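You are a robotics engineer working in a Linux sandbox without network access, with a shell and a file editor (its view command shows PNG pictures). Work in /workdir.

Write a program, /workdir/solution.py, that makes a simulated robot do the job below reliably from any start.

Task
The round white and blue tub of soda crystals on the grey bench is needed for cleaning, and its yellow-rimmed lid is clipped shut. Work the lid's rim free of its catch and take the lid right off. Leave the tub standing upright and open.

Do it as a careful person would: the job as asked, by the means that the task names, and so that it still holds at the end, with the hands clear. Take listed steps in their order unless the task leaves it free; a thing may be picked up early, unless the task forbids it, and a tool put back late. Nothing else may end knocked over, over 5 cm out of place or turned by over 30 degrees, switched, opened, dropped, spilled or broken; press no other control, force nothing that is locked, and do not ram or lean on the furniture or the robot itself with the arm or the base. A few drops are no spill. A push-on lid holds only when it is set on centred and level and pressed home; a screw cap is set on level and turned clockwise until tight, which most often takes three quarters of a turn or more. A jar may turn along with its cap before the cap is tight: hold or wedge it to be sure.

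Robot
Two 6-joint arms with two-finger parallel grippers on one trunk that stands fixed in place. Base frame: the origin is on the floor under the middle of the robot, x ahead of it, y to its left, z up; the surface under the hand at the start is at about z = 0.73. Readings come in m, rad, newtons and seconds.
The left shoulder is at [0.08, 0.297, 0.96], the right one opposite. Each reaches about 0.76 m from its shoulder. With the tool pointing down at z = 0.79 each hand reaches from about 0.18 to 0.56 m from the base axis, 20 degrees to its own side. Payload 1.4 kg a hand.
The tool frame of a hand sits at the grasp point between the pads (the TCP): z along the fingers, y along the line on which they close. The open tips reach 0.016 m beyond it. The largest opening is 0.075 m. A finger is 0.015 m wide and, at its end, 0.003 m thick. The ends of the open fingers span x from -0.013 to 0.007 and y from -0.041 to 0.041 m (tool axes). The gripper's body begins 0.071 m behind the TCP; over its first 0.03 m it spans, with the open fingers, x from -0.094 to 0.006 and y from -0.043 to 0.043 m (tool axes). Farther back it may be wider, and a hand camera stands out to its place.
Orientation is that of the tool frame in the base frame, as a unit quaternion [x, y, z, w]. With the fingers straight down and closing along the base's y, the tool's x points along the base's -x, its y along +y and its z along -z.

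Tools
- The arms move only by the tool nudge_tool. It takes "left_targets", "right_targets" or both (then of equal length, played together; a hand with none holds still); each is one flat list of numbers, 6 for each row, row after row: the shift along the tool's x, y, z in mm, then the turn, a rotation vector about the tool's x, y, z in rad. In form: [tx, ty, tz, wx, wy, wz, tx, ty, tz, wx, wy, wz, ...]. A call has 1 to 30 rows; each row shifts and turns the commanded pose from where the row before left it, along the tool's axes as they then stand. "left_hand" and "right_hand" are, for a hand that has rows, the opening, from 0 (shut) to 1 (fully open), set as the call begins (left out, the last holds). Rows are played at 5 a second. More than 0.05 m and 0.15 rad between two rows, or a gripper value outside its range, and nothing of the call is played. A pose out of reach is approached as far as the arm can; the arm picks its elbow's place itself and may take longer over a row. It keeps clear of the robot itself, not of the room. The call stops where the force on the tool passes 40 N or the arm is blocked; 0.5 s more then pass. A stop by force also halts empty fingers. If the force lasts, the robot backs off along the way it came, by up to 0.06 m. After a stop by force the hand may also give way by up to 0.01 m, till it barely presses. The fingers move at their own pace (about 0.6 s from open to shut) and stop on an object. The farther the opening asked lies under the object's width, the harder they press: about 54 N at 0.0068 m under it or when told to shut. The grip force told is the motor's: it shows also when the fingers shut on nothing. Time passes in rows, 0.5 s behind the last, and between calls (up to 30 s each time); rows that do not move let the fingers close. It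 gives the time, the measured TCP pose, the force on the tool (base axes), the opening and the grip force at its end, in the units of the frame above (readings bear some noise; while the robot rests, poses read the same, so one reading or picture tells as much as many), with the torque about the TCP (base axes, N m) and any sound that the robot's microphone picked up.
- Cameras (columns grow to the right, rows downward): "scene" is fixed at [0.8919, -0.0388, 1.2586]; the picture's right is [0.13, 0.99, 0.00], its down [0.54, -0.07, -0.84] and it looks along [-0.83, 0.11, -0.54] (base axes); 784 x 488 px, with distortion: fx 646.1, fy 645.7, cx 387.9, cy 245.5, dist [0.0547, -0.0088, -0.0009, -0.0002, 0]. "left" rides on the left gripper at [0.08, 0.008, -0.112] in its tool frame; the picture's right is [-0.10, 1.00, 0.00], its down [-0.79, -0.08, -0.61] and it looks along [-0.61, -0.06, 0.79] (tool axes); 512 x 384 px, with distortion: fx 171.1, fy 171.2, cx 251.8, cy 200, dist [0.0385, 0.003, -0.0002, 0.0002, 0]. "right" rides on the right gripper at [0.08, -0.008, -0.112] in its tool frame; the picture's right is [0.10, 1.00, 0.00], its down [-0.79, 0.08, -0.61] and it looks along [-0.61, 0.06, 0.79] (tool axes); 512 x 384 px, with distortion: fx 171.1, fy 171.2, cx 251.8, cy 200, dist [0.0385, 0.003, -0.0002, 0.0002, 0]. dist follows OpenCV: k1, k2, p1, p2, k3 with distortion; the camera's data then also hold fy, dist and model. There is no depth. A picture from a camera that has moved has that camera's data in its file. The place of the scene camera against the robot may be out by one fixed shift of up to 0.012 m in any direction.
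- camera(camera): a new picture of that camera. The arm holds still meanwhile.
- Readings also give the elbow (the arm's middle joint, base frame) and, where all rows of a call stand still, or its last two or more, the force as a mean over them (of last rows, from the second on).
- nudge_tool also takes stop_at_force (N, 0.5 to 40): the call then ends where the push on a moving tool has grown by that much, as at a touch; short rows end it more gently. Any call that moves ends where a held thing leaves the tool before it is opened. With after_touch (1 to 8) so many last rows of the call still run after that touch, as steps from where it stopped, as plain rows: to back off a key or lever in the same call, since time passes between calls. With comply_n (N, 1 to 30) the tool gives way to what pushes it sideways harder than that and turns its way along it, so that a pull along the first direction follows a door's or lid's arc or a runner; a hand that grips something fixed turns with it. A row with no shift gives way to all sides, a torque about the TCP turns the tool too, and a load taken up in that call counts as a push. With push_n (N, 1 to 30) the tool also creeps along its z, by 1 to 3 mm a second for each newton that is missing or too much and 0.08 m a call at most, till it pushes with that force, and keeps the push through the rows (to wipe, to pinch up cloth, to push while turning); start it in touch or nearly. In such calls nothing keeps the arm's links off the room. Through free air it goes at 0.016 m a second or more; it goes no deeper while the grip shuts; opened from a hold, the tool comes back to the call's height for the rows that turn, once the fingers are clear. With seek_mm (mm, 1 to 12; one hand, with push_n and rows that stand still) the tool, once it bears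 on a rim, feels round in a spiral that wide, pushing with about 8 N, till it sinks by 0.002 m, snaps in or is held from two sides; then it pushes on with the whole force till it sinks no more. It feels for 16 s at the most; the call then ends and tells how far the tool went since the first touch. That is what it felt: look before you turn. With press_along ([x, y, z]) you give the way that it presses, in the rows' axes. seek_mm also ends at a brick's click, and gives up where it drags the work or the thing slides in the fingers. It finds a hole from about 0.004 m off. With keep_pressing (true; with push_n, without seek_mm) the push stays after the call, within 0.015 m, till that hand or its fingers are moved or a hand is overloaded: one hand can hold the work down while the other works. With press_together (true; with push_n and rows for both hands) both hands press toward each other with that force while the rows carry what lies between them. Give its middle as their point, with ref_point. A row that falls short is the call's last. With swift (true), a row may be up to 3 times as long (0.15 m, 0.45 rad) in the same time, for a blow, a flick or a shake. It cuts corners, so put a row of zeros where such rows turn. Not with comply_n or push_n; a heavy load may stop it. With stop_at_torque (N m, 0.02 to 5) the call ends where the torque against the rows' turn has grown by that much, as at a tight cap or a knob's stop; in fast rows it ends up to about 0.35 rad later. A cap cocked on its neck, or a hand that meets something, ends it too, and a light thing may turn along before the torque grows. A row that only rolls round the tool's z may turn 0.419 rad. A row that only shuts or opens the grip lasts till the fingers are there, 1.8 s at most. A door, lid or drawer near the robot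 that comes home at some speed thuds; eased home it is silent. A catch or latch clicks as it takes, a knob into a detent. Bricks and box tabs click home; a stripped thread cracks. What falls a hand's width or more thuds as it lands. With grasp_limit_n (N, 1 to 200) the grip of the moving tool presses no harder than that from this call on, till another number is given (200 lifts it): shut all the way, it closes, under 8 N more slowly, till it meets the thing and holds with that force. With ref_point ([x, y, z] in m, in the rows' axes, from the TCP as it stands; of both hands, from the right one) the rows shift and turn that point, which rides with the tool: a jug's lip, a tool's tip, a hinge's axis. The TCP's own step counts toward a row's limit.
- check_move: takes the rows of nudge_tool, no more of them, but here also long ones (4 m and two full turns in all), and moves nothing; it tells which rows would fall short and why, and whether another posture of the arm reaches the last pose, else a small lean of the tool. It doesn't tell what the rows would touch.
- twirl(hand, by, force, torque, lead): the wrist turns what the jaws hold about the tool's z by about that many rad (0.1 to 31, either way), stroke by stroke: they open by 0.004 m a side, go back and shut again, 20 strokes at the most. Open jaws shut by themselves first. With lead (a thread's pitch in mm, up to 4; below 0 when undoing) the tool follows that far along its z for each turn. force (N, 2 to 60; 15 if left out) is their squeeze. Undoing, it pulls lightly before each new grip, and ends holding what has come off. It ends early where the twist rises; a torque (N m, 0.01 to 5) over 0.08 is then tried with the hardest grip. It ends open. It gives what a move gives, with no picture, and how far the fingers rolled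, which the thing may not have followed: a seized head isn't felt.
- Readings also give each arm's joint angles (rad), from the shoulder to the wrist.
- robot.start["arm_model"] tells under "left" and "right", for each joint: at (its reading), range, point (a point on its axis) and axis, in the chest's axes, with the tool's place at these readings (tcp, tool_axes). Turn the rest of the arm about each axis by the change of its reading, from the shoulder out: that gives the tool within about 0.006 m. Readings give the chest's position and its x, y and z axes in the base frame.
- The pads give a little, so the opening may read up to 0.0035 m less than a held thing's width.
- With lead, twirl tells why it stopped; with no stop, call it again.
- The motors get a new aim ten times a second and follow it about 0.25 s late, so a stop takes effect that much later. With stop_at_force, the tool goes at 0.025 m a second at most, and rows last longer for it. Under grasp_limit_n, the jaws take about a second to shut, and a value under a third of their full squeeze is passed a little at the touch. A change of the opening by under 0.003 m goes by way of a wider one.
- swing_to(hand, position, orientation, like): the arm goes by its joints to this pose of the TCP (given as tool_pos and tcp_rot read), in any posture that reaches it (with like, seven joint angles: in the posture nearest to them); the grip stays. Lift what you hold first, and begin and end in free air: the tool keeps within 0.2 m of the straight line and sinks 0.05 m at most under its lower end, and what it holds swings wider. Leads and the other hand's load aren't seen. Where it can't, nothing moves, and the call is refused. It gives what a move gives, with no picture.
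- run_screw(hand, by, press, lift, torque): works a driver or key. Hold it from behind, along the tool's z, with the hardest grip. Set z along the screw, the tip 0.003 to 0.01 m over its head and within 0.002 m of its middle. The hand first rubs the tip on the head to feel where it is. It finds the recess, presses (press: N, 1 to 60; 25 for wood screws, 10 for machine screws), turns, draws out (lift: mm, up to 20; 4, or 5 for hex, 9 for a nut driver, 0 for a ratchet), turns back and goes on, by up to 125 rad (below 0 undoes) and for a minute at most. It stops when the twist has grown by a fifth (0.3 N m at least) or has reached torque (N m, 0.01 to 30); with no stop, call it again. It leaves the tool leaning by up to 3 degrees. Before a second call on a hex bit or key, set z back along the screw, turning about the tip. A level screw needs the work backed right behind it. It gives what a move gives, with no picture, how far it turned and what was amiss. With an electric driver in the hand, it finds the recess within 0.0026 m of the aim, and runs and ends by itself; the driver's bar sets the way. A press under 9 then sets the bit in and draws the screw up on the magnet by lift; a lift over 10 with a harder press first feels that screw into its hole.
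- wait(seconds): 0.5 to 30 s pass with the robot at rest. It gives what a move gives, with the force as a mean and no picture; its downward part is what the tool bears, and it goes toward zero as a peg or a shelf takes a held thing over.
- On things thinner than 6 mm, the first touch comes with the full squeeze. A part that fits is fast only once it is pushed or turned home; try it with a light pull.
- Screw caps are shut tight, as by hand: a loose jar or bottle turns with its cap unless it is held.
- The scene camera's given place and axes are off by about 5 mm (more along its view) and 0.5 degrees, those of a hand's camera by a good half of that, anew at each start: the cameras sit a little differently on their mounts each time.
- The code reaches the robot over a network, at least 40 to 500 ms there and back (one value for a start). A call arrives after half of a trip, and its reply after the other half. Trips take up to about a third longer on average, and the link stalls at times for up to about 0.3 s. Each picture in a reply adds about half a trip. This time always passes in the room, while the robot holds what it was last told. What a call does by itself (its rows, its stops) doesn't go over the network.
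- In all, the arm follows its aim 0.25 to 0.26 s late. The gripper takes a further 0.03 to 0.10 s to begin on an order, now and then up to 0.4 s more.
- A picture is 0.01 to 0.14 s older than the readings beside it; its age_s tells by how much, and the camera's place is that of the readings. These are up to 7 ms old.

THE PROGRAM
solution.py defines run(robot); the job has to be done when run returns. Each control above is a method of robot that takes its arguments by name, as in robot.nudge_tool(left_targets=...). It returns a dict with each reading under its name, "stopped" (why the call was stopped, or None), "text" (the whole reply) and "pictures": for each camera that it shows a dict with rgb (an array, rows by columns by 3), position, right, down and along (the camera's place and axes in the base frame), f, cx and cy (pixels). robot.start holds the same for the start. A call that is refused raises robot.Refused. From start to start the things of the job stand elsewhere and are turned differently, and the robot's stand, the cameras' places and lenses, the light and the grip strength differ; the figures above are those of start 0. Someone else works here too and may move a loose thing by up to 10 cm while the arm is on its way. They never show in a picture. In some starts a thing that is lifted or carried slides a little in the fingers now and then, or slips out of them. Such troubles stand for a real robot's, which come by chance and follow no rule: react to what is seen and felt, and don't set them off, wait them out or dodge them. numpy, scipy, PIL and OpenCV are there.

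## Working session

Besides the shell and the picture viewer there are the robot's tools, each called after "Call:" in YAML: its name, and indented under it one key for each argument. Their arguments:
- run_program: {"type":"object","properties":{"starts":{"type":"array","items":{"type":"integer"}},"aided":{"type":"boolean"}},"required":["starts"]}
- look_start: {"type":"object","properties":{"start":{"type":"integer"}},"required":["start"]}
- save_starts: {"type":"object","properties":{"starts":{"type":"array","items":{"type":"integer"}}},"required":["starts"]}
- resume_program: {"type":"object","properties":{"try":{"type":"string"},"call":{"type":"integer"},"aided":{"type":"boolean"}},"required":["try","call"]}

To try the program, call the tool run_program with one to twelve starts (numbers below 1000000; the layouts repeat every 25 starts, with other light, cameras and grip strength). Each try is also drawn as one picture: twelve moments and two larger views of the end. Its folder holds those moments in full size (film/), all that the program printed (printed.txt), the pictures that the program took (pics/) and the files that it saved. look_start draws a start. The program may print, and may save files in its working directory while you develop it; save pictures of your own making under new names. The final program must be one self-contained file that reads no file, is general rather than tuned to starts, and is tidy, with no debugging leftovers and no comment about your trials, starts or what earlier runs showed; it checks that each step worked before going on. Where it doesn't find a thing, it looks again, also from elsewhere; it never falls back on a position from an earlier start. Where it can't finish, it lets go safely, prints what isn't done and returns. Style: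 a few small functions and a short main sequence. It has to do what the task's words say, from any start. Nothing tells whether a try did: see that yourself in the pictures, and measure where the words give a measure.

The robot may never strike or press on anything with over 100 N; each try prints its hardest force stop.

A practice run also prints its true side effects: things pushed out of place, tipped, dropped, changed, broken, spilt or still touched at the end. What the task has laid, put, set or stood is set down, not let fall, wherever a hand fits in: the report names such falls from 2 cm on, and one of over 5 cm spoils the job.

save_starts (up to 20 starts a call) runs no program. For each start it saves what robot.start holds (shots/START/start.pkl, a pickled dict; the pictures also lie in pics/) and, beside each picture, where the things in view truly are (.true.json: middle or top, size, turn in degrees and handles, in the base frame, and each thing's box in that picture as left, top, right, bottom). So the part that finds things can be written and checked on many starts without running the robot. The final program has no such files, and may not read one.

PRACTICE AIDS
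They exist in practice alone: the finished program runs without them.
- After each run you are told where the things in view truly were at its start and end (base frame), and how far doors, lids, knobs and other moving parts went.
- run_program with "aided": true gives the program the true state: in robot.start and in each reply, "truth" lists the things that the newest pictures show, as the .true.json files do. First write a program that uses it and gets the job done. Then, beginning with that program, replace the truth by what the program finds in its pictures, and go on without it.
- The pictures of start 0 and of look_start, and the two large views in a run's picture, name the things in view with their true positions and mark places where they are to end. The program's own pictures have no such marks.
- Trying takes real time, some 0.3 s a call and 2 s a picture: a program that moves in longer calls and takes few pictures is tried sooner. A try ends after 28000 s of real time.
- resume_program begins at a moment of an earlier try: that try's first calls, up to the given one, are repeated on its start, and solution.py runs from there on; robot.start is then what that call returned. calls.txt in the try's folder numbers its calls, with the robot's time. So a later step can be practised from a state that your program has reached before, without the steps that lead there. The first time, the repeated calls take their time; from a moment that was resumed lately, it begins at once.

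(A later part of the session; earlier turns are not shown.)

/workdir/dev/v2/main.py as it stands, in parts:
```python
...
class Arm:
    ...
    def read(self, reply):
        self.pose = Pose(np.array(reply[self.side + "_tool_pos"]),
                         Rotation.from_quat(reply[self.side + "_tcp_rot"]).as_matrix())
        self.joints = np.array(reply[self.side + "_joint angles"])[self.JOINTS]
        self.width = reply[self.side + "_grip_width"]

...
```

Call:
run_program:
  starts: [1,2,3,4,5,6,7,8,10,12,22,24]
  aided: true

```text
start 1: the program ran to its end; ended at 41 s after 40 calls; force stops 0; side effects: none; picture: runs/021_start1/film.png
truly, at the start (base frame, m): soda crystals tub middle [0.615, 0.047, 0.784], turned -45.0 degrees; lid middle [0.615, 0.047, 0.836], turned -45.0 degrees; light switch middle [0.335, -0.412, 0.782], turned to 60.0 degrees (shut 0.0, open 60.0); aluminium blank middle [0.509, -0.371, 0.771], turned -135.0 degrees; aluminium blank middle [0.569, -0.311, 0.771], turned -135.0 degrees; vice switch middle [0.285, -0.462, 0.782], turned to 0.0 degrees (shut 0.0, open 60.0); main switch middle [0.385, -0.467, 0.795], turned to 90.0 degrees (shut 0.0, open 90.0); blank rack middle [0.556, -0.359, 0.741], turned -135.0 degrees; aluminium blank middle [0.604, -0.346, 0.771], turned -135.0 degrees
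truly, at the end (base frame, m): soda crystals tub middle [0.615, 0.039, 0.784], turned -47.0 degrees; lid middle [0.615, 0.039, 0.836], turned -47.0 degrees; light switch middle [0.335, -0.412, 0.782], turned to 60.0 degrees (shut 0.0, open 60.0); main switch middle [0.385, -0.467, 0.795], turned to 90.0 degrees (shut 0.0, open 90.0); vice switch middle [0.285, -0.462, 0.782], turned to 0.0 degrees (shut 0.0, open 60.0); program switch middle [0.232, -0.515, 0.782], turned to 0.0 degrees (shut 0.0, open 60.0); aluminium blank middle [0.509, -0.371, 0.771], turned -135.0 degrees; milled heart middle [0.772, -0.144, 0.743], turned -131.0 degrees; chip brush middle [0.903, 0.016, 0.738], turned -131.0 degrees; milled heart middle [0.726, -0.191, 0.743], turned -138.0 degrees; parts tray middle [0.726, -0.189, 0.739], turned -134.0 degrees; table button middle [0.182, -0.567, 0.775], slid to -0.0 (shut 0.0, open 0.004); aluminium blank middle [0.569, -0.311, 0.771], turned -135.0 degrees; blank rack middle [0.556, -0.359, 0.741], turned -135.0 degrees; aluminium blank middle [0.604, -0.346, 0.771], turned -135.0 degrees
truly, parts that move: light switch turns from 0 (shut) to 60 (open) degrees: 60 at the start, 60 to 60 on the way, 60 at the end; vice switch turns from 0 (shut) to 60 (open) degrees: 0 at the start, 0 to 0 on the way, 0 at the end; main switch turns from 0 (shut) to 90 (open) degrees: 90 at the start, 90 to 90 on the way, 90 at the end; program switch turns from 0 (shut) to 60 (open) degrees: 0 at the start, 0 to 0 on the way, 0 at the end; table button slides from 0 (shut) to 4 (open) mm: -0 at the start, -0 to -0 on the way, -0 at the end
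Not done: the lid is still clipped on

start 2: the program ran to its end; ended at 33 s after 29 calls; force stops 0; side effects: none; picture: runs/021_start2/film.png
truly, at the start (base frame, m): soda crystals tub middle [0.667, -0.081, 0.784], turned 65.0 degrees; light switch middle [0.335, -0.412, 0.782], turned to 60.0 degrees (shut 0.0, open 60.0); main switch middle [0.385, -0.467, 0.795], turned to 90.0 degrees (shut 0.0, open 90.0); vice switch middle [0.285, -0.462, 0.782], turned to 0.0 degrees (shut 0.0, open 60.0); aluminium blank middle [0.557, -0.419, 0.771], turned -135.0 degrees; lid middle [0.667, -0.081, 0.836], turned 65.0 degrees; aluminium blank middle [0.617, -0.359, 0.771], turned -135.0 degrees; program switch middle [0.232, -0.515, 0.782], turned to 0.0 degrees (shut 0.0, open 60.0); blank rack middle [0.605, -0.407, 0.741], turned -135.0 degrees; aluminium blank middle [0.652, -0.394, 0.771], turned -135.0 degrees; table button middle [0.182, -0.567, 0.775], slid to -0.0 (shut 0.0, open 0.004)
truly, at the end (base frame, m): soda crystals tub middle [0.669, -0.086, 0.784], turned 63.0 degrees; lid middle [0.668, -0.086, 0.837], turned 62.0 degrees; light switch middle [0.335, -0.412, 0.782], turned to 60.0 degrees (shut 0.0, open 60.0); main switch middle [0.385, -0.467, 0.795], turned to 90.0 degrees (shut 0.0, open 90.0); vice switch middle [0.285, -0.462, 0.782], turned to 0.0 degrees (shut 0.0, open 60.0); program switch middle [0.232, -0.515, 0.782], turned to 0.0 degrees (shut 0.0, open 60.0); table button middle [0.182, -0.567, 0.775], slid to -0.0 (shut 0.0, open 0.004); aluminium blank middle [0.557, -0.419, 0.771], turned -135.0 degrees; reset button middle [0.15, -0.598, 0.775], slid to -0.0 (shut 0.0, open 0.004);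 aluminium blank middle [0.617, -0.359, 0.771], turned -135.0 degrees; blank rack middle [0.605, -0.407, 0.741], turned -135.0 degrees; stop button middle [0.118, -0.63, 0.775], slid to -0.0 (shut 0.0, open 0.004); aluminium blank middle [0.652, -0.394, 0.771], turned -135.0 degrees; milled heart middle [0.774, -0.239, 0.743], turned -138.0 degrees; parts tray middle [0.774, -0.237, 0.739], turned -134.0 degrees; emergency stop middle [0.14, -0.708, 0.807], slid to 0.0 (shut 0.0, open 0.008)
truly, parts that move: light switch turns from 0 (shut) to 60 (open) degrees: 60 at the start, 60 to 60 on the way, 60 at the end; main switch turns from 0 (shut) to 90 (open) degrees: 90 at the start, 90 to 90 on the way, 90 at the end; vice switch turns from 0 (shut) to 60 (open) degrees: 0 at the start, 0 to 0 on the way, 0 at the end; program switch turns from 0 (shut) to 60 (open) degrees: 0 at the start, 0 to 0 on the way, 0 at the end; table button slides from 0 (shut) to 4 (open) mm: -0 at the start, -0 to -0 on the way, -0 at the end; reset button slides from 0 (shut) to 4 (open) mm: -0 at the start, -0 to -0 on the way, -0 at the end; stop button slides from 0 (shut) to 4 (open) mm: -0 at the start, -0 to -0 on the way, -0 at the end; emergency stop slides from 0 (shut) to 8 (open) mm: 0 at the start, 0 to 0 on the way, 0 at the end

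start 3: the program ran to its end; ended at 42 s after 40 calls; force stops 0; side effects: none; picture: runs/021_start3/film.png
truly, at the start (base frame, m): soda crystals tub middle [0.578, -0.129, 0.784], turned 122.0 degrees; light switch middle [0.335, -0.412, 0.782], turned to 60.0 degrees (shut 0.0, open 60.0); lid middle [0.578, -0.129, 0.836], turned 122.0 degrees; main switch middle [0.385, -0.467, 0.795], turned to 90.0 degrees (shut 0.0, open 90.0); vice switch middle [0.285, -0.462, 0.782], turned to 0.0 degrees (shut 0.0, open 60.0); aluminium blank middle [0.514, -0.377, 0.771], turned -135.0 degrees; aluminium blank middle [0.575, -0.316, 0.771], turned -135.0 degrees; program switch middle [0.232, -0.515, 0.782], turned to 0.0 degrees (shut 0.0, open 60.0); blank rack middle [0.562, -0.364, 0.741], turned -135.0 degrees; aluminium blank middle [0.61, -0.352, 0.771], turned -135.0 degrees
truly, at the end (base frame, m): soda crystals tub middle [0.573, -0.147, 0.784], turned 120.0 degrees; lid middle [0.573, -0.147, 0.836], turned 120.0 degrees; milled heart middle [0.731, -0.196, 0.743], turned -138.0 degrees; parts tray middle [0.732, -0.194, 0.739], turned -134.0 degrees; milled heart middle [0.778, -0.15, 0.743], turned -131.0 degrees; light switch middle [0.335, -0.412, 0.782], turned to 60.0 degrees (shut 0.0, open 60.0); main switch middle [0.385, -0.467, 0.795], turned to 90.0 degrees (shut 0.0, open 90.0); vice switch middle [0.285, -0.462, 0.782], turned to 0.0 degrees (shut 0.0, open 60.0); aluminium blank middle [0.575, -0.316, 0.771], turned -135.0 degrees; program switch middle [0.232, -0.515, 0.782], turned to 0.0 degrees (shut 0.0, open 60.0); aluminium blank middle [0.61, -0.352, 0.771], turned -135.0 degrees; aluminium blank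 middle [0.514, -0.377, 0.771], turned -135.0 degrees; blank rack middle [0.562, -0.364, 0.741], turned -135.0 degrees; chip brush middle [0.909, 0.011, 0.738], turned -131.0 degrees; table button middle [0.182, -0.567, 0.775], slid to -0.0 (shut 0.0, open 0.004)
truly, parts that move: light switch turns from 0 (shut) to 60 (open) degrees: 60 at the start, 60 to 60 on the way, 60 at the end; main switch turns from 0 (shut) to 90 (open) degrees: 90 at the start, 90 to 90 on the way, 90 at the end; vice switch turns from 0 (shut) to 60 (open) degrees: 0 at the start, 0 to 0 on the way, 0 at the end; program switch turns from 0 (shut) to 60 (open) degrees: 0 at the start, 0 to 0 on the way, 0 at the end; table button slides from 0 (shut) to 4 (open) mm: -0 at the start, -0 to -0 on the way, -0 at the end
Not done: the lid is still clipped on

start 4: the program ran to its end; ended at 37 s after 38 calls; force stops 0; side effects: none; picture: runs/021_start4/film.png
truly, at the start (base frame, m): soda crystals tub middle [0.611, 0.055, 0.784], turned 127.0 degrees; aluminium blank middle [0.452, -0.314, 0.771], turned -135.0 degrees; light switch middle [0.405, -0.483, 0.782], turned to 60.0 degrees (shut 0.0, open 60.0); aluminium blank middle [0.512, -0.254, 0.771], turned -135.0 degrees; blank rack middle [0.5, -0.302, 0.741], turned -135.0 degrees; vice switch middle [0.356, -0.533, 0.782], turned to 0.0 degrees (shut 0.0, open 60.0); aluminium blank middle [0.548, -0.29, 0.771], turned -135.0 degrees; main switch middle [0.455, -0.537, 0.795], turned to 90.0 degrees (shut 0.0, open 90.0); program switch middle [0.303, -0.586, 0.782], turned to 0.0 degrees (shut 0.0, open 60.0); lid middle [0.611, 0.055, 0.836], turned 127.0 degrees; table button middle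 [0.253, -0.637, 0.775], slid to -0.0 (shut 0.0, open 0.004)
truly, at the end (base frame, m): soda crystals tub middle [0.618, 0.041, 0.784], turned 125.0 degrees; lid middle [0.618, 0.041, 0.836], turned 125.0 degrees; milled heart middle [0.716, -0.087, 0.743], turned -131.0 degrees; light switch middle [0.405, -0.483, 0.782], turned to 60.0 degrees (shut 0.0, open 60.0); chip brush middle [0.846, 0.073, 0.738], turned -131.0 degrees; aluminium blank middle [0.452, -0.314, 0.771], turned -135.0 degrees; milled heart middle [0.669, -0.134, 0.743], turned -138.0 degrees; parts tray middle [0.67, -0.132, 0.739], turned -134.0 degrees; vice switch middle [0.356, -0.533, 0.782], turned to 0.0 degrees (shut 0.0, open 60.0); main switch middle [0.455, -0.537, 0.795], turned to 90.0 degrees (shut 0.0, open 90.0); program switch middle [0.303, -0.586, 0.782], turned to 0.0 degrees (shut 0.0, open 60.0); aluminium blank middle [0.512, -0.254, 0.771], turned -135.0 degrees; blank rack middle [0.5, -0.302, 0.741], turned -135.0 degrees; aluminium blank middle [0.548, -0.29, 0.771], turned -135.0 degrees; table button middle [0.253, -0.637, 0.775], slid to -0.0 (shut 0.0, open 0.004); reset button middle [0.221, -0.669, 0.775], slid to -0.0 (shut 0.0, open 0.004)
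truly, parts that move: light switch turns from 0 (shut) to 60 (open) degrees: 60 at the start, 60 to 60 on the way, 60 at the end; vice switch turns from 0 (shut) to 60 (open) degrees: 0 at the start, 0 to 0 on the way, 0 at the end; main switch turns from 0 (shut) to 90 (open) degrees: 90 at the start, 90 to 90 on the way, 90 at the end; program switch turns from 0 (shut) to 60 (open) degrees: 0 at the start, 0 to 0 on the way, 0 at the end; table button slides from 0 (shut) to 4 (open) mm: -0 at the start, -0 to -0 on the way, -0 at the end; reset button slides from 0 (shut) to 4 (open) mm: -0 at the start, -0 to -0 on the way, -0 at the end
Not done: the lid is still clipped on

start 5: the program ran to its end; ended at 49 s after 37 calls; force stops 0; side effects: none; picture: runs/021_start5/film.png
truly, at the start (base frame, m): soda crystals tub middle [0.576, -0.045, 0.784], turned -54.0 degrees; lid middle [0.576, -0.045, 0.836], turned -54.0 degrees; light switch middle [0.405, -0.412, 0.782], turned to 60.0 degrees (shut 0.0, open 60.0); aluminium blank middle [0.537, -0.328, 0.771], turned -135.0 degrees; vice switch middle [0.356, -0.462, 0.782], turned to 0.0 degrees (shut 0.0, open 60.0); aluminium blank middle [0.597, -0.268, 0.771], turned -135.0 degrees; main switch middle [0.455, -0.467, 0.795], turned to 90.0 degrees (shut 0.0, open 90.0); blank rack middle [0.585, -0.316, 0.741], turned -135.0 degrees; program switch middle [0.303, -0.515, 0.782], turned to 0.0 degrees (shut 0.0, open 60.0); aluminium blank middle [0.633, -0.304, 0.771], turned -135.0 degrees
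truly, at the end (base frame, m): soda crystals tub middle [0.573, -0.056, 0.784], turned -55.0 degrees; lid middle [0.573, -0.056, 0.836], turned -55.0 degrees; light switch middle [0.405, -0.412, 0.782], turned to 60.0 degrees (shut 0.0, open 60.0); vice switch middle [0.356, -0.462, 0.782], turned to 0.0 degrees (shut 0.0, open 60.0); milled heart middle [0.754, -0.148, 0.743], turned -138.0 degrees; parts tray middle [0.754, -0.146, 0.739], turned -134.0 degrees; milled heart middle [0.801, -0.102, 0.743], turned -131.0 degrees; main switch middle [0.455, -0.467, 0.795], turned to 90.0 degrees (shut 0.0, open 90.0); program switch middle [0.303, -0.515, 0.782], turned to 0.0 degrees (shut 0.0, open 60.0); aluminium blank middle [0.597, -0.268, 0.771], turned -135.0 degrees; table button middle [0.253, -0.567, 0.775], slid to -0.0 (shut 0.0, open 0.004); aluminium blank middle [0.537, -0.328, 0.771], turned -135.0 degrees; aluminium blank middle [0.633, -0.304, 0.771], turned -135.0 degrees; blank rack middle [0.585, -0.316, 0.741], turned -135.0 degrees; reset button middle [0.221, -0.598, 0.775], slid to -0.0 (shut 0.0, open 0.004); chip brush middle [0.931, 0.059, 0.738], turned -131.0 degrees
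truly, parts that move: light switch turns from 0 (shut) to 60 (open) degrees: 60 at the start, 60 to 60 on the way, 60 at the end; vice switch turns from 0 (shut) to 60 (open) degrees: 0 at the start, 0 to 0 on the way, 0 at the end; main switch turns from 0 (shut) to 90 (open) degrees: 90 at the start, 90 to 90 on the way, 90 at the end; program switch turns from 0 (shut) to 60 (open) degrees: 0 at the start, 0 to 0 on the way, 0 at the end; table button slides from 0 (shut) to 4 (open) mm: -0 at the start, -0 to -0 on the way, -0 at the end; reset button slides from 0 (shut) to 4 (open) mm: -0 at the start, -0 to -0 on the way, -0 at the end
Not done: the lid is still clipped on

start 6: the program ran to its end; ended at 47 s after 40 calls; force stops 0; side effects: none; picture: runs/021_start6/film.png
truly, at the start (base frame, m): soda crystals tub middle [0.643, 0.011, 0.784], turned 39.0 degrees; light switch middle [0.441, -0.448, 0.782], turned to 60.0 degrees (shut 0.0, open 60.0); aluminium blank middle [0.575, -0.366, 0.771], turned -135.0 degrees; lid middle [0.643, 0.011, 0.836], turned 39.0 degrees; aluminium blank middle [0.635, -0.306, 0.771], turned -135.0 degrees; vice switch middle [0.391, -0.497, 0.782], turned to 0.0 degrees (shut 0.0, open 60.0); blank rack middle [0.622, -0.354, 0.741], turned -135.0 degrees; main switch middle [0.491, -0.502, 0.795], turned to 90.0 degrees (shut 0.0, open 90.0); aluminium blank middle [0.67, -0.341, 0.771], turned -135.0 degrees; program switch middle [0.338, -0.55, 0.782], turned to 0.0 degrees (shut 0.0, open 60.0)
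truly, at the end (base frame, m): soda crystals tub middle [0.64, 0.001, 0.784], turned 40.0 degrees; lid middle [0.64, 0.001, 0.837], turned 40.0 degrees; light switch middle [0.441, -0.448, 0.782], turned to 60.0 degrees (shut 0.0, open 60.0); vice switch middle [0.391, -0.497, 0.782], turned to 0.0 degrees (shut 0.0, open 60.0); program switch middle [0.338, -0.55, 0.782], turned to 0.0 degrees (shut 0.0, open 60.0); main switch middle [0.491, -0.502, 0.795], turned to 90.0 degrees (shut 0.0, open 90.0); table button middle [0.288, -0.602, 0.775], slid to -0.0 (shut 0.0, open 0.004); aluminium blank middle [0.575, -0.366, 0.771], turned -135.0 degrees; reset button middle [0.256, -0.634, 0.775], slid to -0.0 (shut 0.0, open 0.004); stop button middle [0.224, -0.666, 0.775], slid to -0.0 (shut 0.0, open 0.004); aluminium blank middle [0.635, -0.306, 0.771], turned -135.0 degrees; blank rack middle [0.622, -0.354, 0.741], turned -135.0 degrees; aluminium blank middle [0.67, -0.341, 0.771], turned -135.0 degrees; start button middle [0.193, -0.697, 0.775], slid to -0.0 (shut 0.0, open 0.004); emergency stop middle [0.246, -0.744, 0.807], slid to 0.0 (shut 0.0, open 0.008); milled heart middle [0.791, -0.186, 0.743], turned -138.0 degrees
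truly, parts that move: light switch turns from 0 (shut) to 60 (open) degrees: 60 at the start, 60 to 60 on the way, 60 at the end; vice switch turns from 0 (shut) to 60 (open) degrees: 0 at the start, 0 to 0 on the way, 0 at the end; main switch turns from 0 (shut) to 90 (open) degrees: 90 at the start, 90 to 90 on the way, 90 at the end; program switch turns from 0 (shut) to 60 (open) degrees: 0 at the start, 0 to 0 on the way, 0 at the end; table button slides from 0 (shut) to 4 (open) mm: -0 at the start, -0 to -0 on the way, -0 at the end; reset button slides from 0 (shut) to 4 (open) mm: -0 at the start, -0 to -0 on the way, -0 at the end; stop button slides from 0 (shut) to 4 (open) mm: -0 at the start, -0 to -0 on the way, -0 at the end; start button slides from 0 (shut) to 4 (open) mm: -0 at the start, -0 to -0 on the way, -0 at the end

start 7: the program ran to its end; ended at 29 s after 32 calls; force stops 0; side effects: none; picture: runs/021_start7/film.png
truly, at the start (base frame, m): soda crystals tub middle [0.552, -0.095, 0.784], turned -51.0 degrees; light switch middle [0.37, -0.448, 0.782], turned to 60.0 degrees (shut 0.0, open 60.0); aluminium blank middle [0.525, -0.387, 0.771], turned -135.0 degrees; main switch middle [0.42, -0.502, 0.795], turned to 90.0 degrees (shut 0.0, open 90.0); aluminium blank middle [0.585, -0.327, 0.771], turned -135.0 degrees; vice switch middle [0.32, -0.497, 0.782], turned to 0.0 degrees (shut 0.0, open 60.0); lid middle [0.552, -0.095, 0.836], turned -51.0 degrees; blank rack middle [0.573, -0.375, 0.741], turned -135.0 degrees; aluminium blank middle [0.62, -0.362, 0.771], turned -135.0 degrees; program switch middle [0.267, -0.55, 0.782], turned to 0.0 degrees (shut 0.0, open 60.0); milled heart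 middle [0.742, -0.207, 0.743], turned -138.0 degrees; parts tray middle [0.742, -0.205, 0.739], turned -134.0 degrees
truly, at the end (base frame, m): soda crystals tub middle [0.55, -0.125, 0.784], turned -54.0 degrees; lid middle [0.55, -0.125, 0.836], turned -54.0 degrees; light switch middle [0.37, -0.448, 0.782], turned to 60.0 degrees (shut 0.0, open 60.0); vice switch middle [0.32, -0.497, 0.782], turned to 0.0 degrees (shut 0.0, open 60.0); milled heart middle [0.742, -0.207, 0.743], turned -138.0 degrees; parts tray middle [0.742, -0.205, 0.739], turned -134.0 degrees; main switch middle [0.42, -0.502, 0.795], turned to 90.0 degrees (shut 0.0, open 90.0); milled heart middle [0.789, -0.16, 0.743], turned -131.0 degrees; aluminium blank middle [0.585, -0.327, 0.771], turned -135.0 degrees; program switch middle [0.267, -0.55, 0.782], turned to 0.0 degrees (shut 0.0, open 60.0); aluminium blank middle [0.525, -0.387, 0.771], turned -135.0 degrees; aluminium blank middle [0.62, -0.362, 0.771], turned -135.0 degrees; table button middle [0.217, -0.602, 0.775], slid to -0.0 (shut 0.0, open 0.004); blank rack middle [0.573, -0.375, 0.741], turned -135.0 degrees; chip brush middle [0.919, 0.0, 0.738], turned -131.0 degrees; reset button middle [0.186, -0.634, 0.775], slid to -0.0 (shut 0.0, open 0.004)
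truly, parts that move: light switch turns from 0 (shut) to 60 (open) degrees: 60 at the start, 60 to 60 on the way, 60 at the end; main switch turns from 0 (shut) to 90 (open) degrees: 90 at the start, 90 to 90 on the way, 90 at the end; vice switch turns from 0 (shut) to 60 (open) degrees: 0 at the start, 0 to 0 on the way, 0 at the end; program switch turns from 0 (shut) to 60 (open) degrees: 0 at the start, 0 to 0 on the way, 0 at the end; table button slides from 0 (shut) to 4 (open) mm: -0 at the start, -0 to -0 on the way, -0 at the end; reset button slides from 0 (shut) to 4 (open) mm: -0 at the start, -0 to -0 on the way, -0 at the end
Not done: the lid is still clipped on

start 8: the program ran to its end; ended at 31 s after 29 calls; force stops 0; side effects: none; picture: runs/021_start8/film.png
truly, at the start (base frame, m): soda crystals tub middle [0.642, 0.013, 0.784], turned 137.0 degrees; aluminium blank middle [0.557, -0.235, 0.771], turned -135.0 degrees; light switch middle [0.405, -0.412, 0.782], turned to 60.0 degrees (shut 0.0, open 60.0); lid middle [0.642, 0.013, 0.836], turned 137.0 degrees; aluminium blank middle [0.617, -0.175, 0.771], turned -135.0 degrees; vice switch middle [0.356, -0.462, 0.782], turned to 0.0 degrees (shut 0.0, open 60.0); blank rack middle [0.605, -0.223, 0.741], turned -135.0 degrees; main switch middle [0.455, -0.467, 0.795], turned to 90.0 degrees (shut 0.0, open 90.0); aluminium blank middle [0.652, -0.21, 0.771], turned -135.0 degrees; program switch middle [0.303, -0.515, 0.782], turned to 0.0 degrees (shut 0.0, open 60.0)
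truly, at the end (base frame, m): soda crystals tub middle [0.645, 0.006, 0.784], turned 134.0 degrees; lid middle [0.645, 0.006, 0.837], turned 132.0 degrees; light switch middle [0.405, -0.412, 0.782], turned to 60.0 degrees (shut 0.0, open 60.0); vice switch middle [0.356, -0.462, 0.782], turned to 0.0 degrees (shut 0.0, open 60.0); main switch middle [0.455, -0.467, 0.795], turned to 90.0 degrees (shut 0.0, open 90.0); program switch middle [0.303, -0.515, 0.782], turned to 0.0 degrees (shut 0.0, open 60.0); table button middle [0.253, -0.567, 0.775], slid to -0.0 (shut 0.0, open 0.004); aluminium blank middle [0.617, -0.175, 0.771], turned -135.0 degrees; reset button middle [0.221, -0.598, 0.775], slid to -0.0 (shut 0.0, open 0.004); aluminium blank middle [0.557, -0.235, 0.771], turned -135.0 degrees; milled heart middle [0.774, -0.055, 0.743], turned -138.0 degrees; stop button middle [0.189, -0.63, 0.775], slid to -0.0 (shut 0.0, open 0.004); aluminium blank middle [0.652, -0.21, 0.771], turned -135.0 degrees; parts tray middle [0.774, -0.053, 0.739], turned -134.0 degrees; blank rack middle [0.605, -0.223, 0.741], turned -135.0 degrees; milled heart middle [0.82, -0.008, 0.743], turned -131.0 degrees
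truly, parts that move: light switch turns from 0 (shut) to 60 (open) degrees: 60 at the start, 60 to 60 on the way, 60 at the end; vice switch turns from 0 (shut) to 60 (open) degrees: 0 at the start, 0 to 0 on the way, 0 at the end; main switch turns from 0 (shut) to 90 (open) degrees: 90 at the start, 90 to 90 on the way, 90 at the end; program switch turns from 0 (shut) to 60 (open) degrees: 0 at the start, 0 to 0 on the way, 0 at the end; table button slides from 0 (shut) to 4 (open) mm: -0 at the start, -0 to -0 on the way, -0 at the end; reset button slides from 0 (shut) to 4 (open) mm: -0 at the start, -0 to -0 on the way, -0 at the end; stop button slides from 0 (shut) to 4 (open) mm: -0 at the start, -0 to -0 on the way, -0 at the end

start 10: the program ran to its end; ended at 45 s after 35 calls; force stops 0; side effects: none; picture: runs/021_start10/film.png
truly, at the start (base frame, m): soda crystals tub middle [0.624, 0.184, 0.784], turned -62.0 degrees; lid middle [0.624, 0.184, 0.836], turned -62.0 degrees; aluminium blank middle [0.541, -0.251, 0.771], turned -135.0 degrees; aluminium blank middle [0.601, -0.191, 0.771], turned -135.0 degrees; blank rack middle [0.588, -0.239, 0.741], turned -135.0 degrees; aluminium blank middle [0.636, -0.227, 0.771], turned -135.0 degrees; light switch middle [0.405, -0.412, 0.782], turned to 60.0 degrees (shut 0.0, open 60.0); vice switch middle [0.356, -0.462, 0.782], turned to 0.0 degrees (shut 0.0, open 60.0); main switch middle [0.455, -0.467, 0.795], turned to 90.0 degrees (shut 0.0, open 90.0)
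truly, at the end (base frame, m): soda crystals tub middle [0.63, 0.17, 0.784], turned -68.0 degrees; lid middle [0.63, 0.17, 0.836], turned -68.0 degrees; light switch middle [0.405, -0.412, 0.782], turned to 60.0 degrees (shut 0.0, open 60.0); vice switch middle [0.356, -0.462, 0.782], turned to 0.0 degrees (shut 0.0, open 60.0); main switch middle [0.455, -0.467, 0.795], turned to 90.0 degrees (shut 0.0, open 90.0); program switch middle [0.303, -0.515, 0.782], turned to 0.0 degrees (shut 0.0, open 60.0); table button middle [0.253, -0.567, 0.775], slid to -0.0 (shut 0.0, open 0.004); aluminium blank middle [0.541, -0.251, 0.771], turned -135.0 degrees; reset button middle [0.221, -0.598, 0.775], slid to -0.0 (shut 0.0, open 0.004); milled heart middle [0.804, -0.024, 0.743], turned -131.0 degrees; chip brush middle [0.935, 0.136, 0.738], turned -131.0 degrees; milled heart middle [0.757, -0.071, 0.743], turned -138.0 degrees; parts tray middle [0.758, -0.069, 0.739], turned -134.0 degrees; stop button middle [0.189, -0.63, 0.775], slid to -0.0 (shut 0.0, open 0.004); blank rack middle [0.588, -0.239, 0.741], turned -135.0 degrees; aluminium blank middle [0.601, -0.191, 0.771], turned -135.0 degrees
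truly, parts that move: light switch turns from 0 (shut) to 60 (open) degrees: 60 at the start, 60 to 60 on the way, 60 at the end; vice switch turns from 0 (shut) to 60 (open) degrees: 0 at the start, 0 to 0 on the way, 0 at the end; main switch turns from 0 (shut) to 90 (open) degrees: 90 at the start, 90 to 90 on the way, 90 at the end; program switch turns from 0 (shut) to 60 (open) degrees: 0 at the start, 0 to 0 on the way, 0 at the end; table button slides from 0 (shut) to 4 (open) mm: -0 at the start, -0 to -0 on the way, -0 at the end; reset button slides from 0 (shut) to 4 (open) mm: -0 at the start, -0 to -0 on the way, -0 at the end; stop button slides from 0 (shut) to 4 (open) mm: -0 at the start, -0 to -0 on the way, -0 at the end
Not done: the lid is still clipped on

start 12: the program ran to its end; ended at 19 s after 14 calls; force stops 0; side effects: none; picture: runs/021_start12/film.png
truly, at the start (base frame, m): soda crystals tub middle [0.702, 0.1, 0.784], turned -65.0 degrees; aluminium blank middle [0.529, -0.333, 0.771], turned -135.0 degrees; aluminium blank middle [0.589, -0.273, 0.771], turned -135.0 degrees; lid middle [0.702, 0.1, 0.836], turned -65.0 degrees; light switch middle [0.476, -0.412, 0.782], turned to 60.0 degrees (shut 0.0, open 60.0); blank rack middle [0.577, -0.321, 0.741], turned -135.0 degrees; aluminium blank middle [0.625, -0.309, 0.771], turned -135.0 degrees; vice switch middle [0.427, -0.462, 0.782], turned to 0.0 degrees (shut 0.0, open 60.0)
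truly, at the end (base frame, m): soda crystals tub middle [0.702, 0.1, 0.784], turned -65.0 degrees; vice switch middle [0.427, -0.462, 0.782], turned to 0.0 degrees (shut 0.0, open 60.0); program switch middle [0.374, -0.515, 0.782], turned to 0.0 degrees (shut 0.0, open 60.0); light switch middle [0.476, -0.412, 0.782], turned to 60.0 degrees (shut 0.0, open 60.0); table button middle [0.324, -0.567, 0.775], slid to -0.0 (shut 0.0, open 0.004); main switch middle [0.526, -0.467, 0.795], turned to 90.0 degrees (shut 0.0, open 90.0); aluminium blank middle [0.529, -0.333, 0.771], turned -135.0 degrees; lid middle [0.702, 0.1, 0.836], turned -65.0 degrees; reset button middle [0.292, -0.598, 0.775], slid to -0.0 (shut 0.0, open 0.004); stop button middle [0.26, -0.63, 0.775], slid to -0.0 (shut 0.0, open 0.004); aluminium blank middle [0.589, -0.273, 0.771], turned -135.0 degrees; blank rack middle [0.577, -0.321, 0.741], turned -135.0 degrees; start button middle [0.228, -0.662, 0.775], slid to -0.0 (shut 0.0, open 0.004); aluminium blank middle [0.625, -0.309, 0.771], turned -135.0 degrees; emergency stop middle [0.282, -0.708, 0.807], slid to 0.0 (shut 0.0, open 0.008); milled heart middle [0.746, -0.153, 0.743], turned -138.0 degrees
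truly, parts that move: light switch turns from 0 (shut) to 60 (open) degrees: 60 at the start, 60 to 60 on the way, 60 at the end; vice switch turns from 0 (shut) to 60 (open) degrees: 0 at the start, 0 to 0 on the way, 0 at the end; main switch turns from 0 (shut) to 90 (open) degrees: 90 at the start, 90 to 90 on the way, 90 at the end; program switch turns from 0 (shut) to 60 (open) degrees: 0 at the start, 0 to 0 on the way, 0 at the end; table button slides from 0 (shut) to 4 (open) mm: -0 at the start, -0 to -0 on the way, -0 at the end; reset button slides from 0 (shut) to 4 (open) mm: -0 at the start, -0 to -0 on the way, -0 at the end; stop button slides from 0 (shut) to 4 (open) mm: -0 at the start, -0 to -0 on the way, -0 at the end; start button slides from 0 (shut) to 4 (open) mm: -0 at the start, -0 to -0 on the way, -0 at the end
Not done: the tub was not found

start 22: the program ran to its end; ended at 26 s after 18 calls; force stops 0; side effects: none; picture: runs/021_start22/film.png
truly, at the start (base frame, m): soda crystals tub middle [0.404, 0.008, 0.784], turned -58.0 degrees; lid middle [0.404, 0.008, 0.836], turned -58.0 degrees; aluminium blank middle [0.574, -0.168, 0.771], turned -90.0 degrees; aluminium blank middle [0.574, -0.253, 0.771], turned -90.0 degrees; light switch middle [0.478, -0.405, 0.782], turned to 60.0 degrees (shut 0.0, open 60.0); aluminium blank middle [0.624, -0.168, 0.771], turned -90.0 degrees; milled heart middle [0.6, 0.094, 0.743], turned -86.0 degrees; blank rack middle [0.599, -0.21, 0.741], turned -90.0 degrees; chip brush middle [0.579, 0.3, 0.738], turned -86.0 degrees; main switch middle [0.552, -0.408, 0.795], turned to 90.0 degrees (shut 0.0, open 90.0); milled heart middle [0.6, 0.028, 0.743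], turned -93.0 degrees; parts tray middle [0.599, 0.03, 0.739], turned -89.0 degrees; vice switch middle [0.478, -0.475, 0.782], turned to 0.0 degrees (shut 0.0, open 60.0)
truly, at the end (base frame, m): soda crystals tub middle [0.402, -0.004, 0.784], turned -58.0 degrees; lid middle [0.402, -0.004, 0.837], turned -55.0 degrees; light switch middle [0.478, -0.405, 0.782], turned to 60.0 degrees (shut 0.0, open 60.0); vice switch middle [0.478, -0.475, 0.782], turned to 0.0 degrees (shut 0.0, open 60.0); main switch middle [0.552, -0.408, 0.795], turned to 90.0 degrees (shut 0.0, open 90.0); program switch middle [0.478, -0.55, 0.782], turned to 0.0 degrees (shut 0.0, open 60.0); aluminium blank middle [0.574, -0.253, 0.771], turned -90.0 degrees; table button middle [0.479, -0.622, 0.775], slid to -0.0 (shut 0.0, open 0.004); milled heart middle [0.6, 0.094, 0.743], turned -86.0 degrees; milled heart middle [0.6, 0.028, 0.743], turned -93.0 degrees; aluminium blank middle [0.574, -0.168, 0.771], turned -90.0 degrees; parts tray middle [0.599, 0.03, 0.739], turned -89.0 degrees; reset button middle [0.479, -0.667, 0.775], slid to -0.0 (shut 0.0, open 0.004); blank rack middle [0.599, -0.21, 0.741], turned -90.0 degrees; chip brush middle [0.579, 0.3, 0.738], turned -86.0 degrees; aluminium blank middle [0.624, -0.168, 0.771], turned -90.0 degrees
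truly, parts that move: light switch turns from 0 (shut) to 60 (open) degrees: 60 at the start, 60 to 60 on the way, 60 at the end; main switch turns from 0 (shut) to 90 (open) degrees: 90 at the start, 90 to 90 on the way, 90 at the end; vice switch turns from 0 (shut) to 60 (open) degrees: 0 at the start, 0 to 0 on the way, 0 at the end; program switch turns from 0 (shut) to 60 (open) degrees: 0 at the start, 0 to 0 on the way, 0 at the end; table button slides from 0 (shut) to 4 (open) mm: -0 at the start, -0 to -0 on the way, -0 at the end; reset button slides from 0 (shut) to 4 (open) mm: -0 at the start, -0 to -0 on the way, -0 at the end

start 24: the program ran to its end; ended at 22 s after 16 calls; force stops 0; side effects: none; picture: runs/021_start24/film.png
truly, at the start (base frame, m): soda crystals tub middle [0.658, -0.146, 0.784], turned -144.0 degrees; light switch middle [0.441, -0.448, 0.782], turned to 60.0 degrees (shut 0.0, open 60.0); vice switch middle [0.391, -0.497, 0.782], turned to 0.0 degrees (shut 0.0, open 60.0); main switch middle [0.491, -0.502, 0.795], turned to 90.0 degrees (shut 0.0, open 90.0); program switch middle [0.338, -0.55, 0.782], turned to 0.0 degrees (shut 0.0, open 60.0); lid middle [0.658, -0.146, 0.836], turned -144.0 degrees; aluminium blank middle [0.629, -0.42, 0.771], turned -135.0 degrees; table button middle [0.288, -0.602, 0.775], slid to -0.0 (shut 0.0, open 0.004); aluminium blank middle [0.689, -0.36, 0.771], turned -135.0 degrees; blank rack middle [0.677, -0.408, 0.741], turned -135.0 degrees; aluminium blank middle [0.724, -0.396, 0.771], turned -135.0 degrees
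truly, at the end (base frame, m): soda crystals tub middle [0.667, -0.154, 0.784], turned -146.0 degrees; lid middle [0.667, -0.154, 0.837], turned -145.0 degrees; light switch middle [0.441, -0.448, 0.782], turned to 60.0 degrees (shut 0.0, open 60.0); vice switch middle [0.391, -0.497, 0.782], turned to 0.0 degrees (shut 0.0, open 60.0); program switch middle [0.338, -0.55, 0.782], turned to 0.0 degrees (shut 0.0, open 60.0); main switch middle [0.491, -0.502, 0.795], turned to 90.0 degrees (shut 0.0, open 90.0); table button middle [0.288, -0.602, 0.775], slid to -0.0 (shut 0.0, open 0.004); reset button middle [0.256, -0.634, 0.775], slid to -0.0 (shut 0.0, open 0.004); stop button middle [0.224, -0.666, 0.775], slid to -0.0 (shut 0.0, open 0.004); aluminium blank middle [0.629, -0.42, 0.771], turned -135.0 degrees; aluminium blank middle [0.689, -0.36, 0.771], turned -135.0 degrees; start button middle [0.193, -0.697, 0.775], slid to -0.0 (shut 0.0, open 0.004); milled heart middle [0.846, -0.24, 0.743], turned -138.0 degrees; emergency stop middle [0.246, -0.744, 0.807], slid to 0.0 (shut 0.0, open 0.008); parts tray middle [0.846, -0.238, 0.739], turned -134.0 degrees; aluminium blank middle [0.724, -0.396, 0.771], turned -135.0 degrees
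truly, parts that move: light switch turns from 0 (shut) to 60 (open) degrees: 60 at the start, 60 to 60 on the way, 60 at the end; vice switch turns from 0 (shut) to 60 (open) degrees: 0 at the start, 0 to 0 on the way, 0 at the end; main switch turns from 0 (shut) to 90 (open) degrees: 90 at the start, 90 to 90 on the way, 90 at the end; program switch turns from 0 (shut) to 60 (open) degrees: 0 at the start, 0 to 0 on the way, 0 at the end; table button slides from 0 (shut) to 4 (open) mm: -0 at the start, -0 to -0 on the way, -0 at the end; reset button slides from 0 (shut) to 4 (open) mm: -0 at the start, -0 to -0 on the way, -0 at the end; stop button slides from 0 (shut) to 4 (open) mm: -0 at the start, -0 to -0 on the way, -0 at the end; start button slides from 0 (shut) to 4 (open) mm: -0 at the start, -0 to -0 on the way, -0 at the end
```

```bash
cd /workdir; for s in 1 2 3 4 5 6 7 8 10 22 24; do echo "== $s $(grep -m1 camera_error runs/021_start$s/log.txt) $(grep choose_stance runs/021_start$s/log.txt | tail -1)"; grep -A4 "close_in" runs/021_start$s/log.txt | grep -E "camera|pop|None" | sed -e 's/camera left tub//' -e 's/lid.*//' -e 's/.*heard/heard/' | tr '\n' ' '; echo; done
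cat > dev/prysheet.py <<'E'
import sys,re,subprocess
fs=[]
for r in sys.argv[1:]:
    L=open(f'/workdir/runs/{r}/log.txt').read().split('\n')
    for i,l in enumerate(L):
        if 'close_in -> Lid' in l:
            ns=[int(x.split()[0]) for x in L[i+1:i+4] if ' camera ' in x]
            fs+=[f'/workdir/runs/{r}/c{n:03d}.jpg' for n in ns]
import cv2,numpy as np
ims=[]
for f in fs:
    im=cv2.resize(cv2.imread(f)[145:215,215:295],None,fx=3,fy=3,interpolation=cv2.INTER_CUBIC)
    cv2.putText(im,f.split('start')[1][:-4],(3,204),0,0.5,(0,0,255),1); ims.append(im)
while len(ims)%6: ims.append(ims[0]*0)
cv2.imwrite('/workdir/dev/v.png',np.vstack([np.hstack(ims[i:i+6]) for i in range(0,len(ims),6)]))
E
python3 dev/prysheet.py 021_start1 021_start2 021_start3 021_start4 021_start6 021_start8 021_start22 021_start24 021_start7
```

```text
== 1   camera_error -> [-0.3 -1.8 -0.4]   choose_stance -> St(-55,0,-1)
15  [0.615, 0.047, 0.784] y-45 t0  17  [0.616, 0.045, 0.784] y-46 t0  26  [0.616, 0.044, 0.784] y-46 t0  28  [0.616, 0.042, 0.784] y-47 t0  37  [0.615, 0.041, 0.784] y-47 t0  39  [0.615, 0.039, 0.784] y-47 t0  
== 2   camera_error -> [ 0.8 -0.5  0.6]   choose_stance -> St(-63,0,-1)
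12  [0.667, -0.082, 0.784] y65 t0  14  [0.668, -0.084, 0.784] y64 t0  23  [0.668, -0.084, 0.784] y64 t0  heard: pop 25  [0.669, -0.086, 0.784] y63 t0  
== 3   camera_error -> [1.  1.9 0.9]   choose_stance -> St(-70,0,-1)
15  [0.578, -0.13, 0.784] y122 t0  17  [0.577, -0.135, 0.784] y121 t0  26  [0.577, -0.135, 0.784] y121 t0  28  [0.575, -0.142, 0.784] y120 t0  37  [0.575, -0.142, 0.784] y120 t0  39  [0.573, -0.147, 0.784] y120 t0  
== 4   camera_error -> [ 0.6 -1.1  0.4]   choose_stance -> St(-55,0,-1)
13  [0.611, 0.054, 0.784] y127 t0  15  [0.613, 0.05, 0.784] y126 t0  24  [0.614, 0.05, 0.784] y126 t0  26  [0.616, 0.045, 0.784] y125 t0  35  [0.616, 0.044, 0.784] y125 t0  37  [0.618, 0.041, 0.784] y125 t0  
== 5   camera_error -> [0.1 1.2 0.2]   choose_stance -> St(-65,0,-1)
12  [0.576, -0.045, 0.784] y-54 t0  14  [0.575, -0.049, 0.784] y-55 t0  23  [0.575, -0.05, 0.784] y-55 t0  25  [0.574, -0.052, 0.784] y-55 t0  34  [0.574, -0.053, 0.784] y-55 t0  36  [0.573, -0.055, 0.784] y-55 t0  
== 6   camera_error -> [-0.6  0.8 -0.4]   choose_stance -> St(-57,0,-1)
12  [0.643, 0.01, 0.784] y39 t0  14  [0.642, 0.008, 0.784] y39 t0  23  [0.642, 0.008, 0.784] y39 t0  25  [0.641, 0.003, 0.784] y39 t0  34  [0.641, 0.003, 0.784] y39 t0  heard: pop 36  [0.641, 0.001, 0.784] y40 t0  
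== 7   camera_error -> [0.9 0.1 0.7]   choose_stance -> St(-70,0,-1)
  close_in -> None 10  [0.552, -0.095, 0.784] y-51 t0  16  [0.551, -0.105, 0.784] y-51 t0  18  [0.55, -0.11, 0.784] y-52 t0  29  [0.55, -0.119, 0.784] y-53 t0  31  [0.55, -0.125, 0.784] y-54 t0  
== 8   camera_error -> [-0.8  1.1 -0.6]   choose_stance -> St(-56,0,-1)
12  [0.642, 0.012, 0.784] y137 t0  14  [0.644, 0.009, 0.784] y135 t0  23  [0.644, 0.009, 0.784] y134 t0  heard: pop 25  [0.645, 0.006, 0.784] y134 t0  
== 10   camera_error -> [1.2 0.1 0.9]   choose_stance -> St(-42,0,-1)
10  [0.624, 0.184, 0.784] y-62 t0  12  [0.626, 0.181, 0.784] y-64 t0  21  [0.626, 0.18, 0.784] y-64 t0  23  [0.628, 0.175, 0.784] y-66 t0  32  [0.628, 0.174, 0.784] y-67 t0  34  [0.63, 0.17, 0.784] y-69 t0  
== 22   camera_error -> [ 1.3 -0.8  0.9]   choose_stance -> St(-80,4,-1)
12  [0.402, 0.0, 0.784] y-58 t0  heard: pop 14  [0.402, -0.004, 0.784] y-58 t0  
== 24   camera_error -> [-2.7  0.3 -2. ]   choose_stance -> St(-66,0,1)
10  [0.662, -0.15, 0.784] y-145 t0  heard: pop 12  [0.667, -0.154, 0.784] y-146 t0  
```

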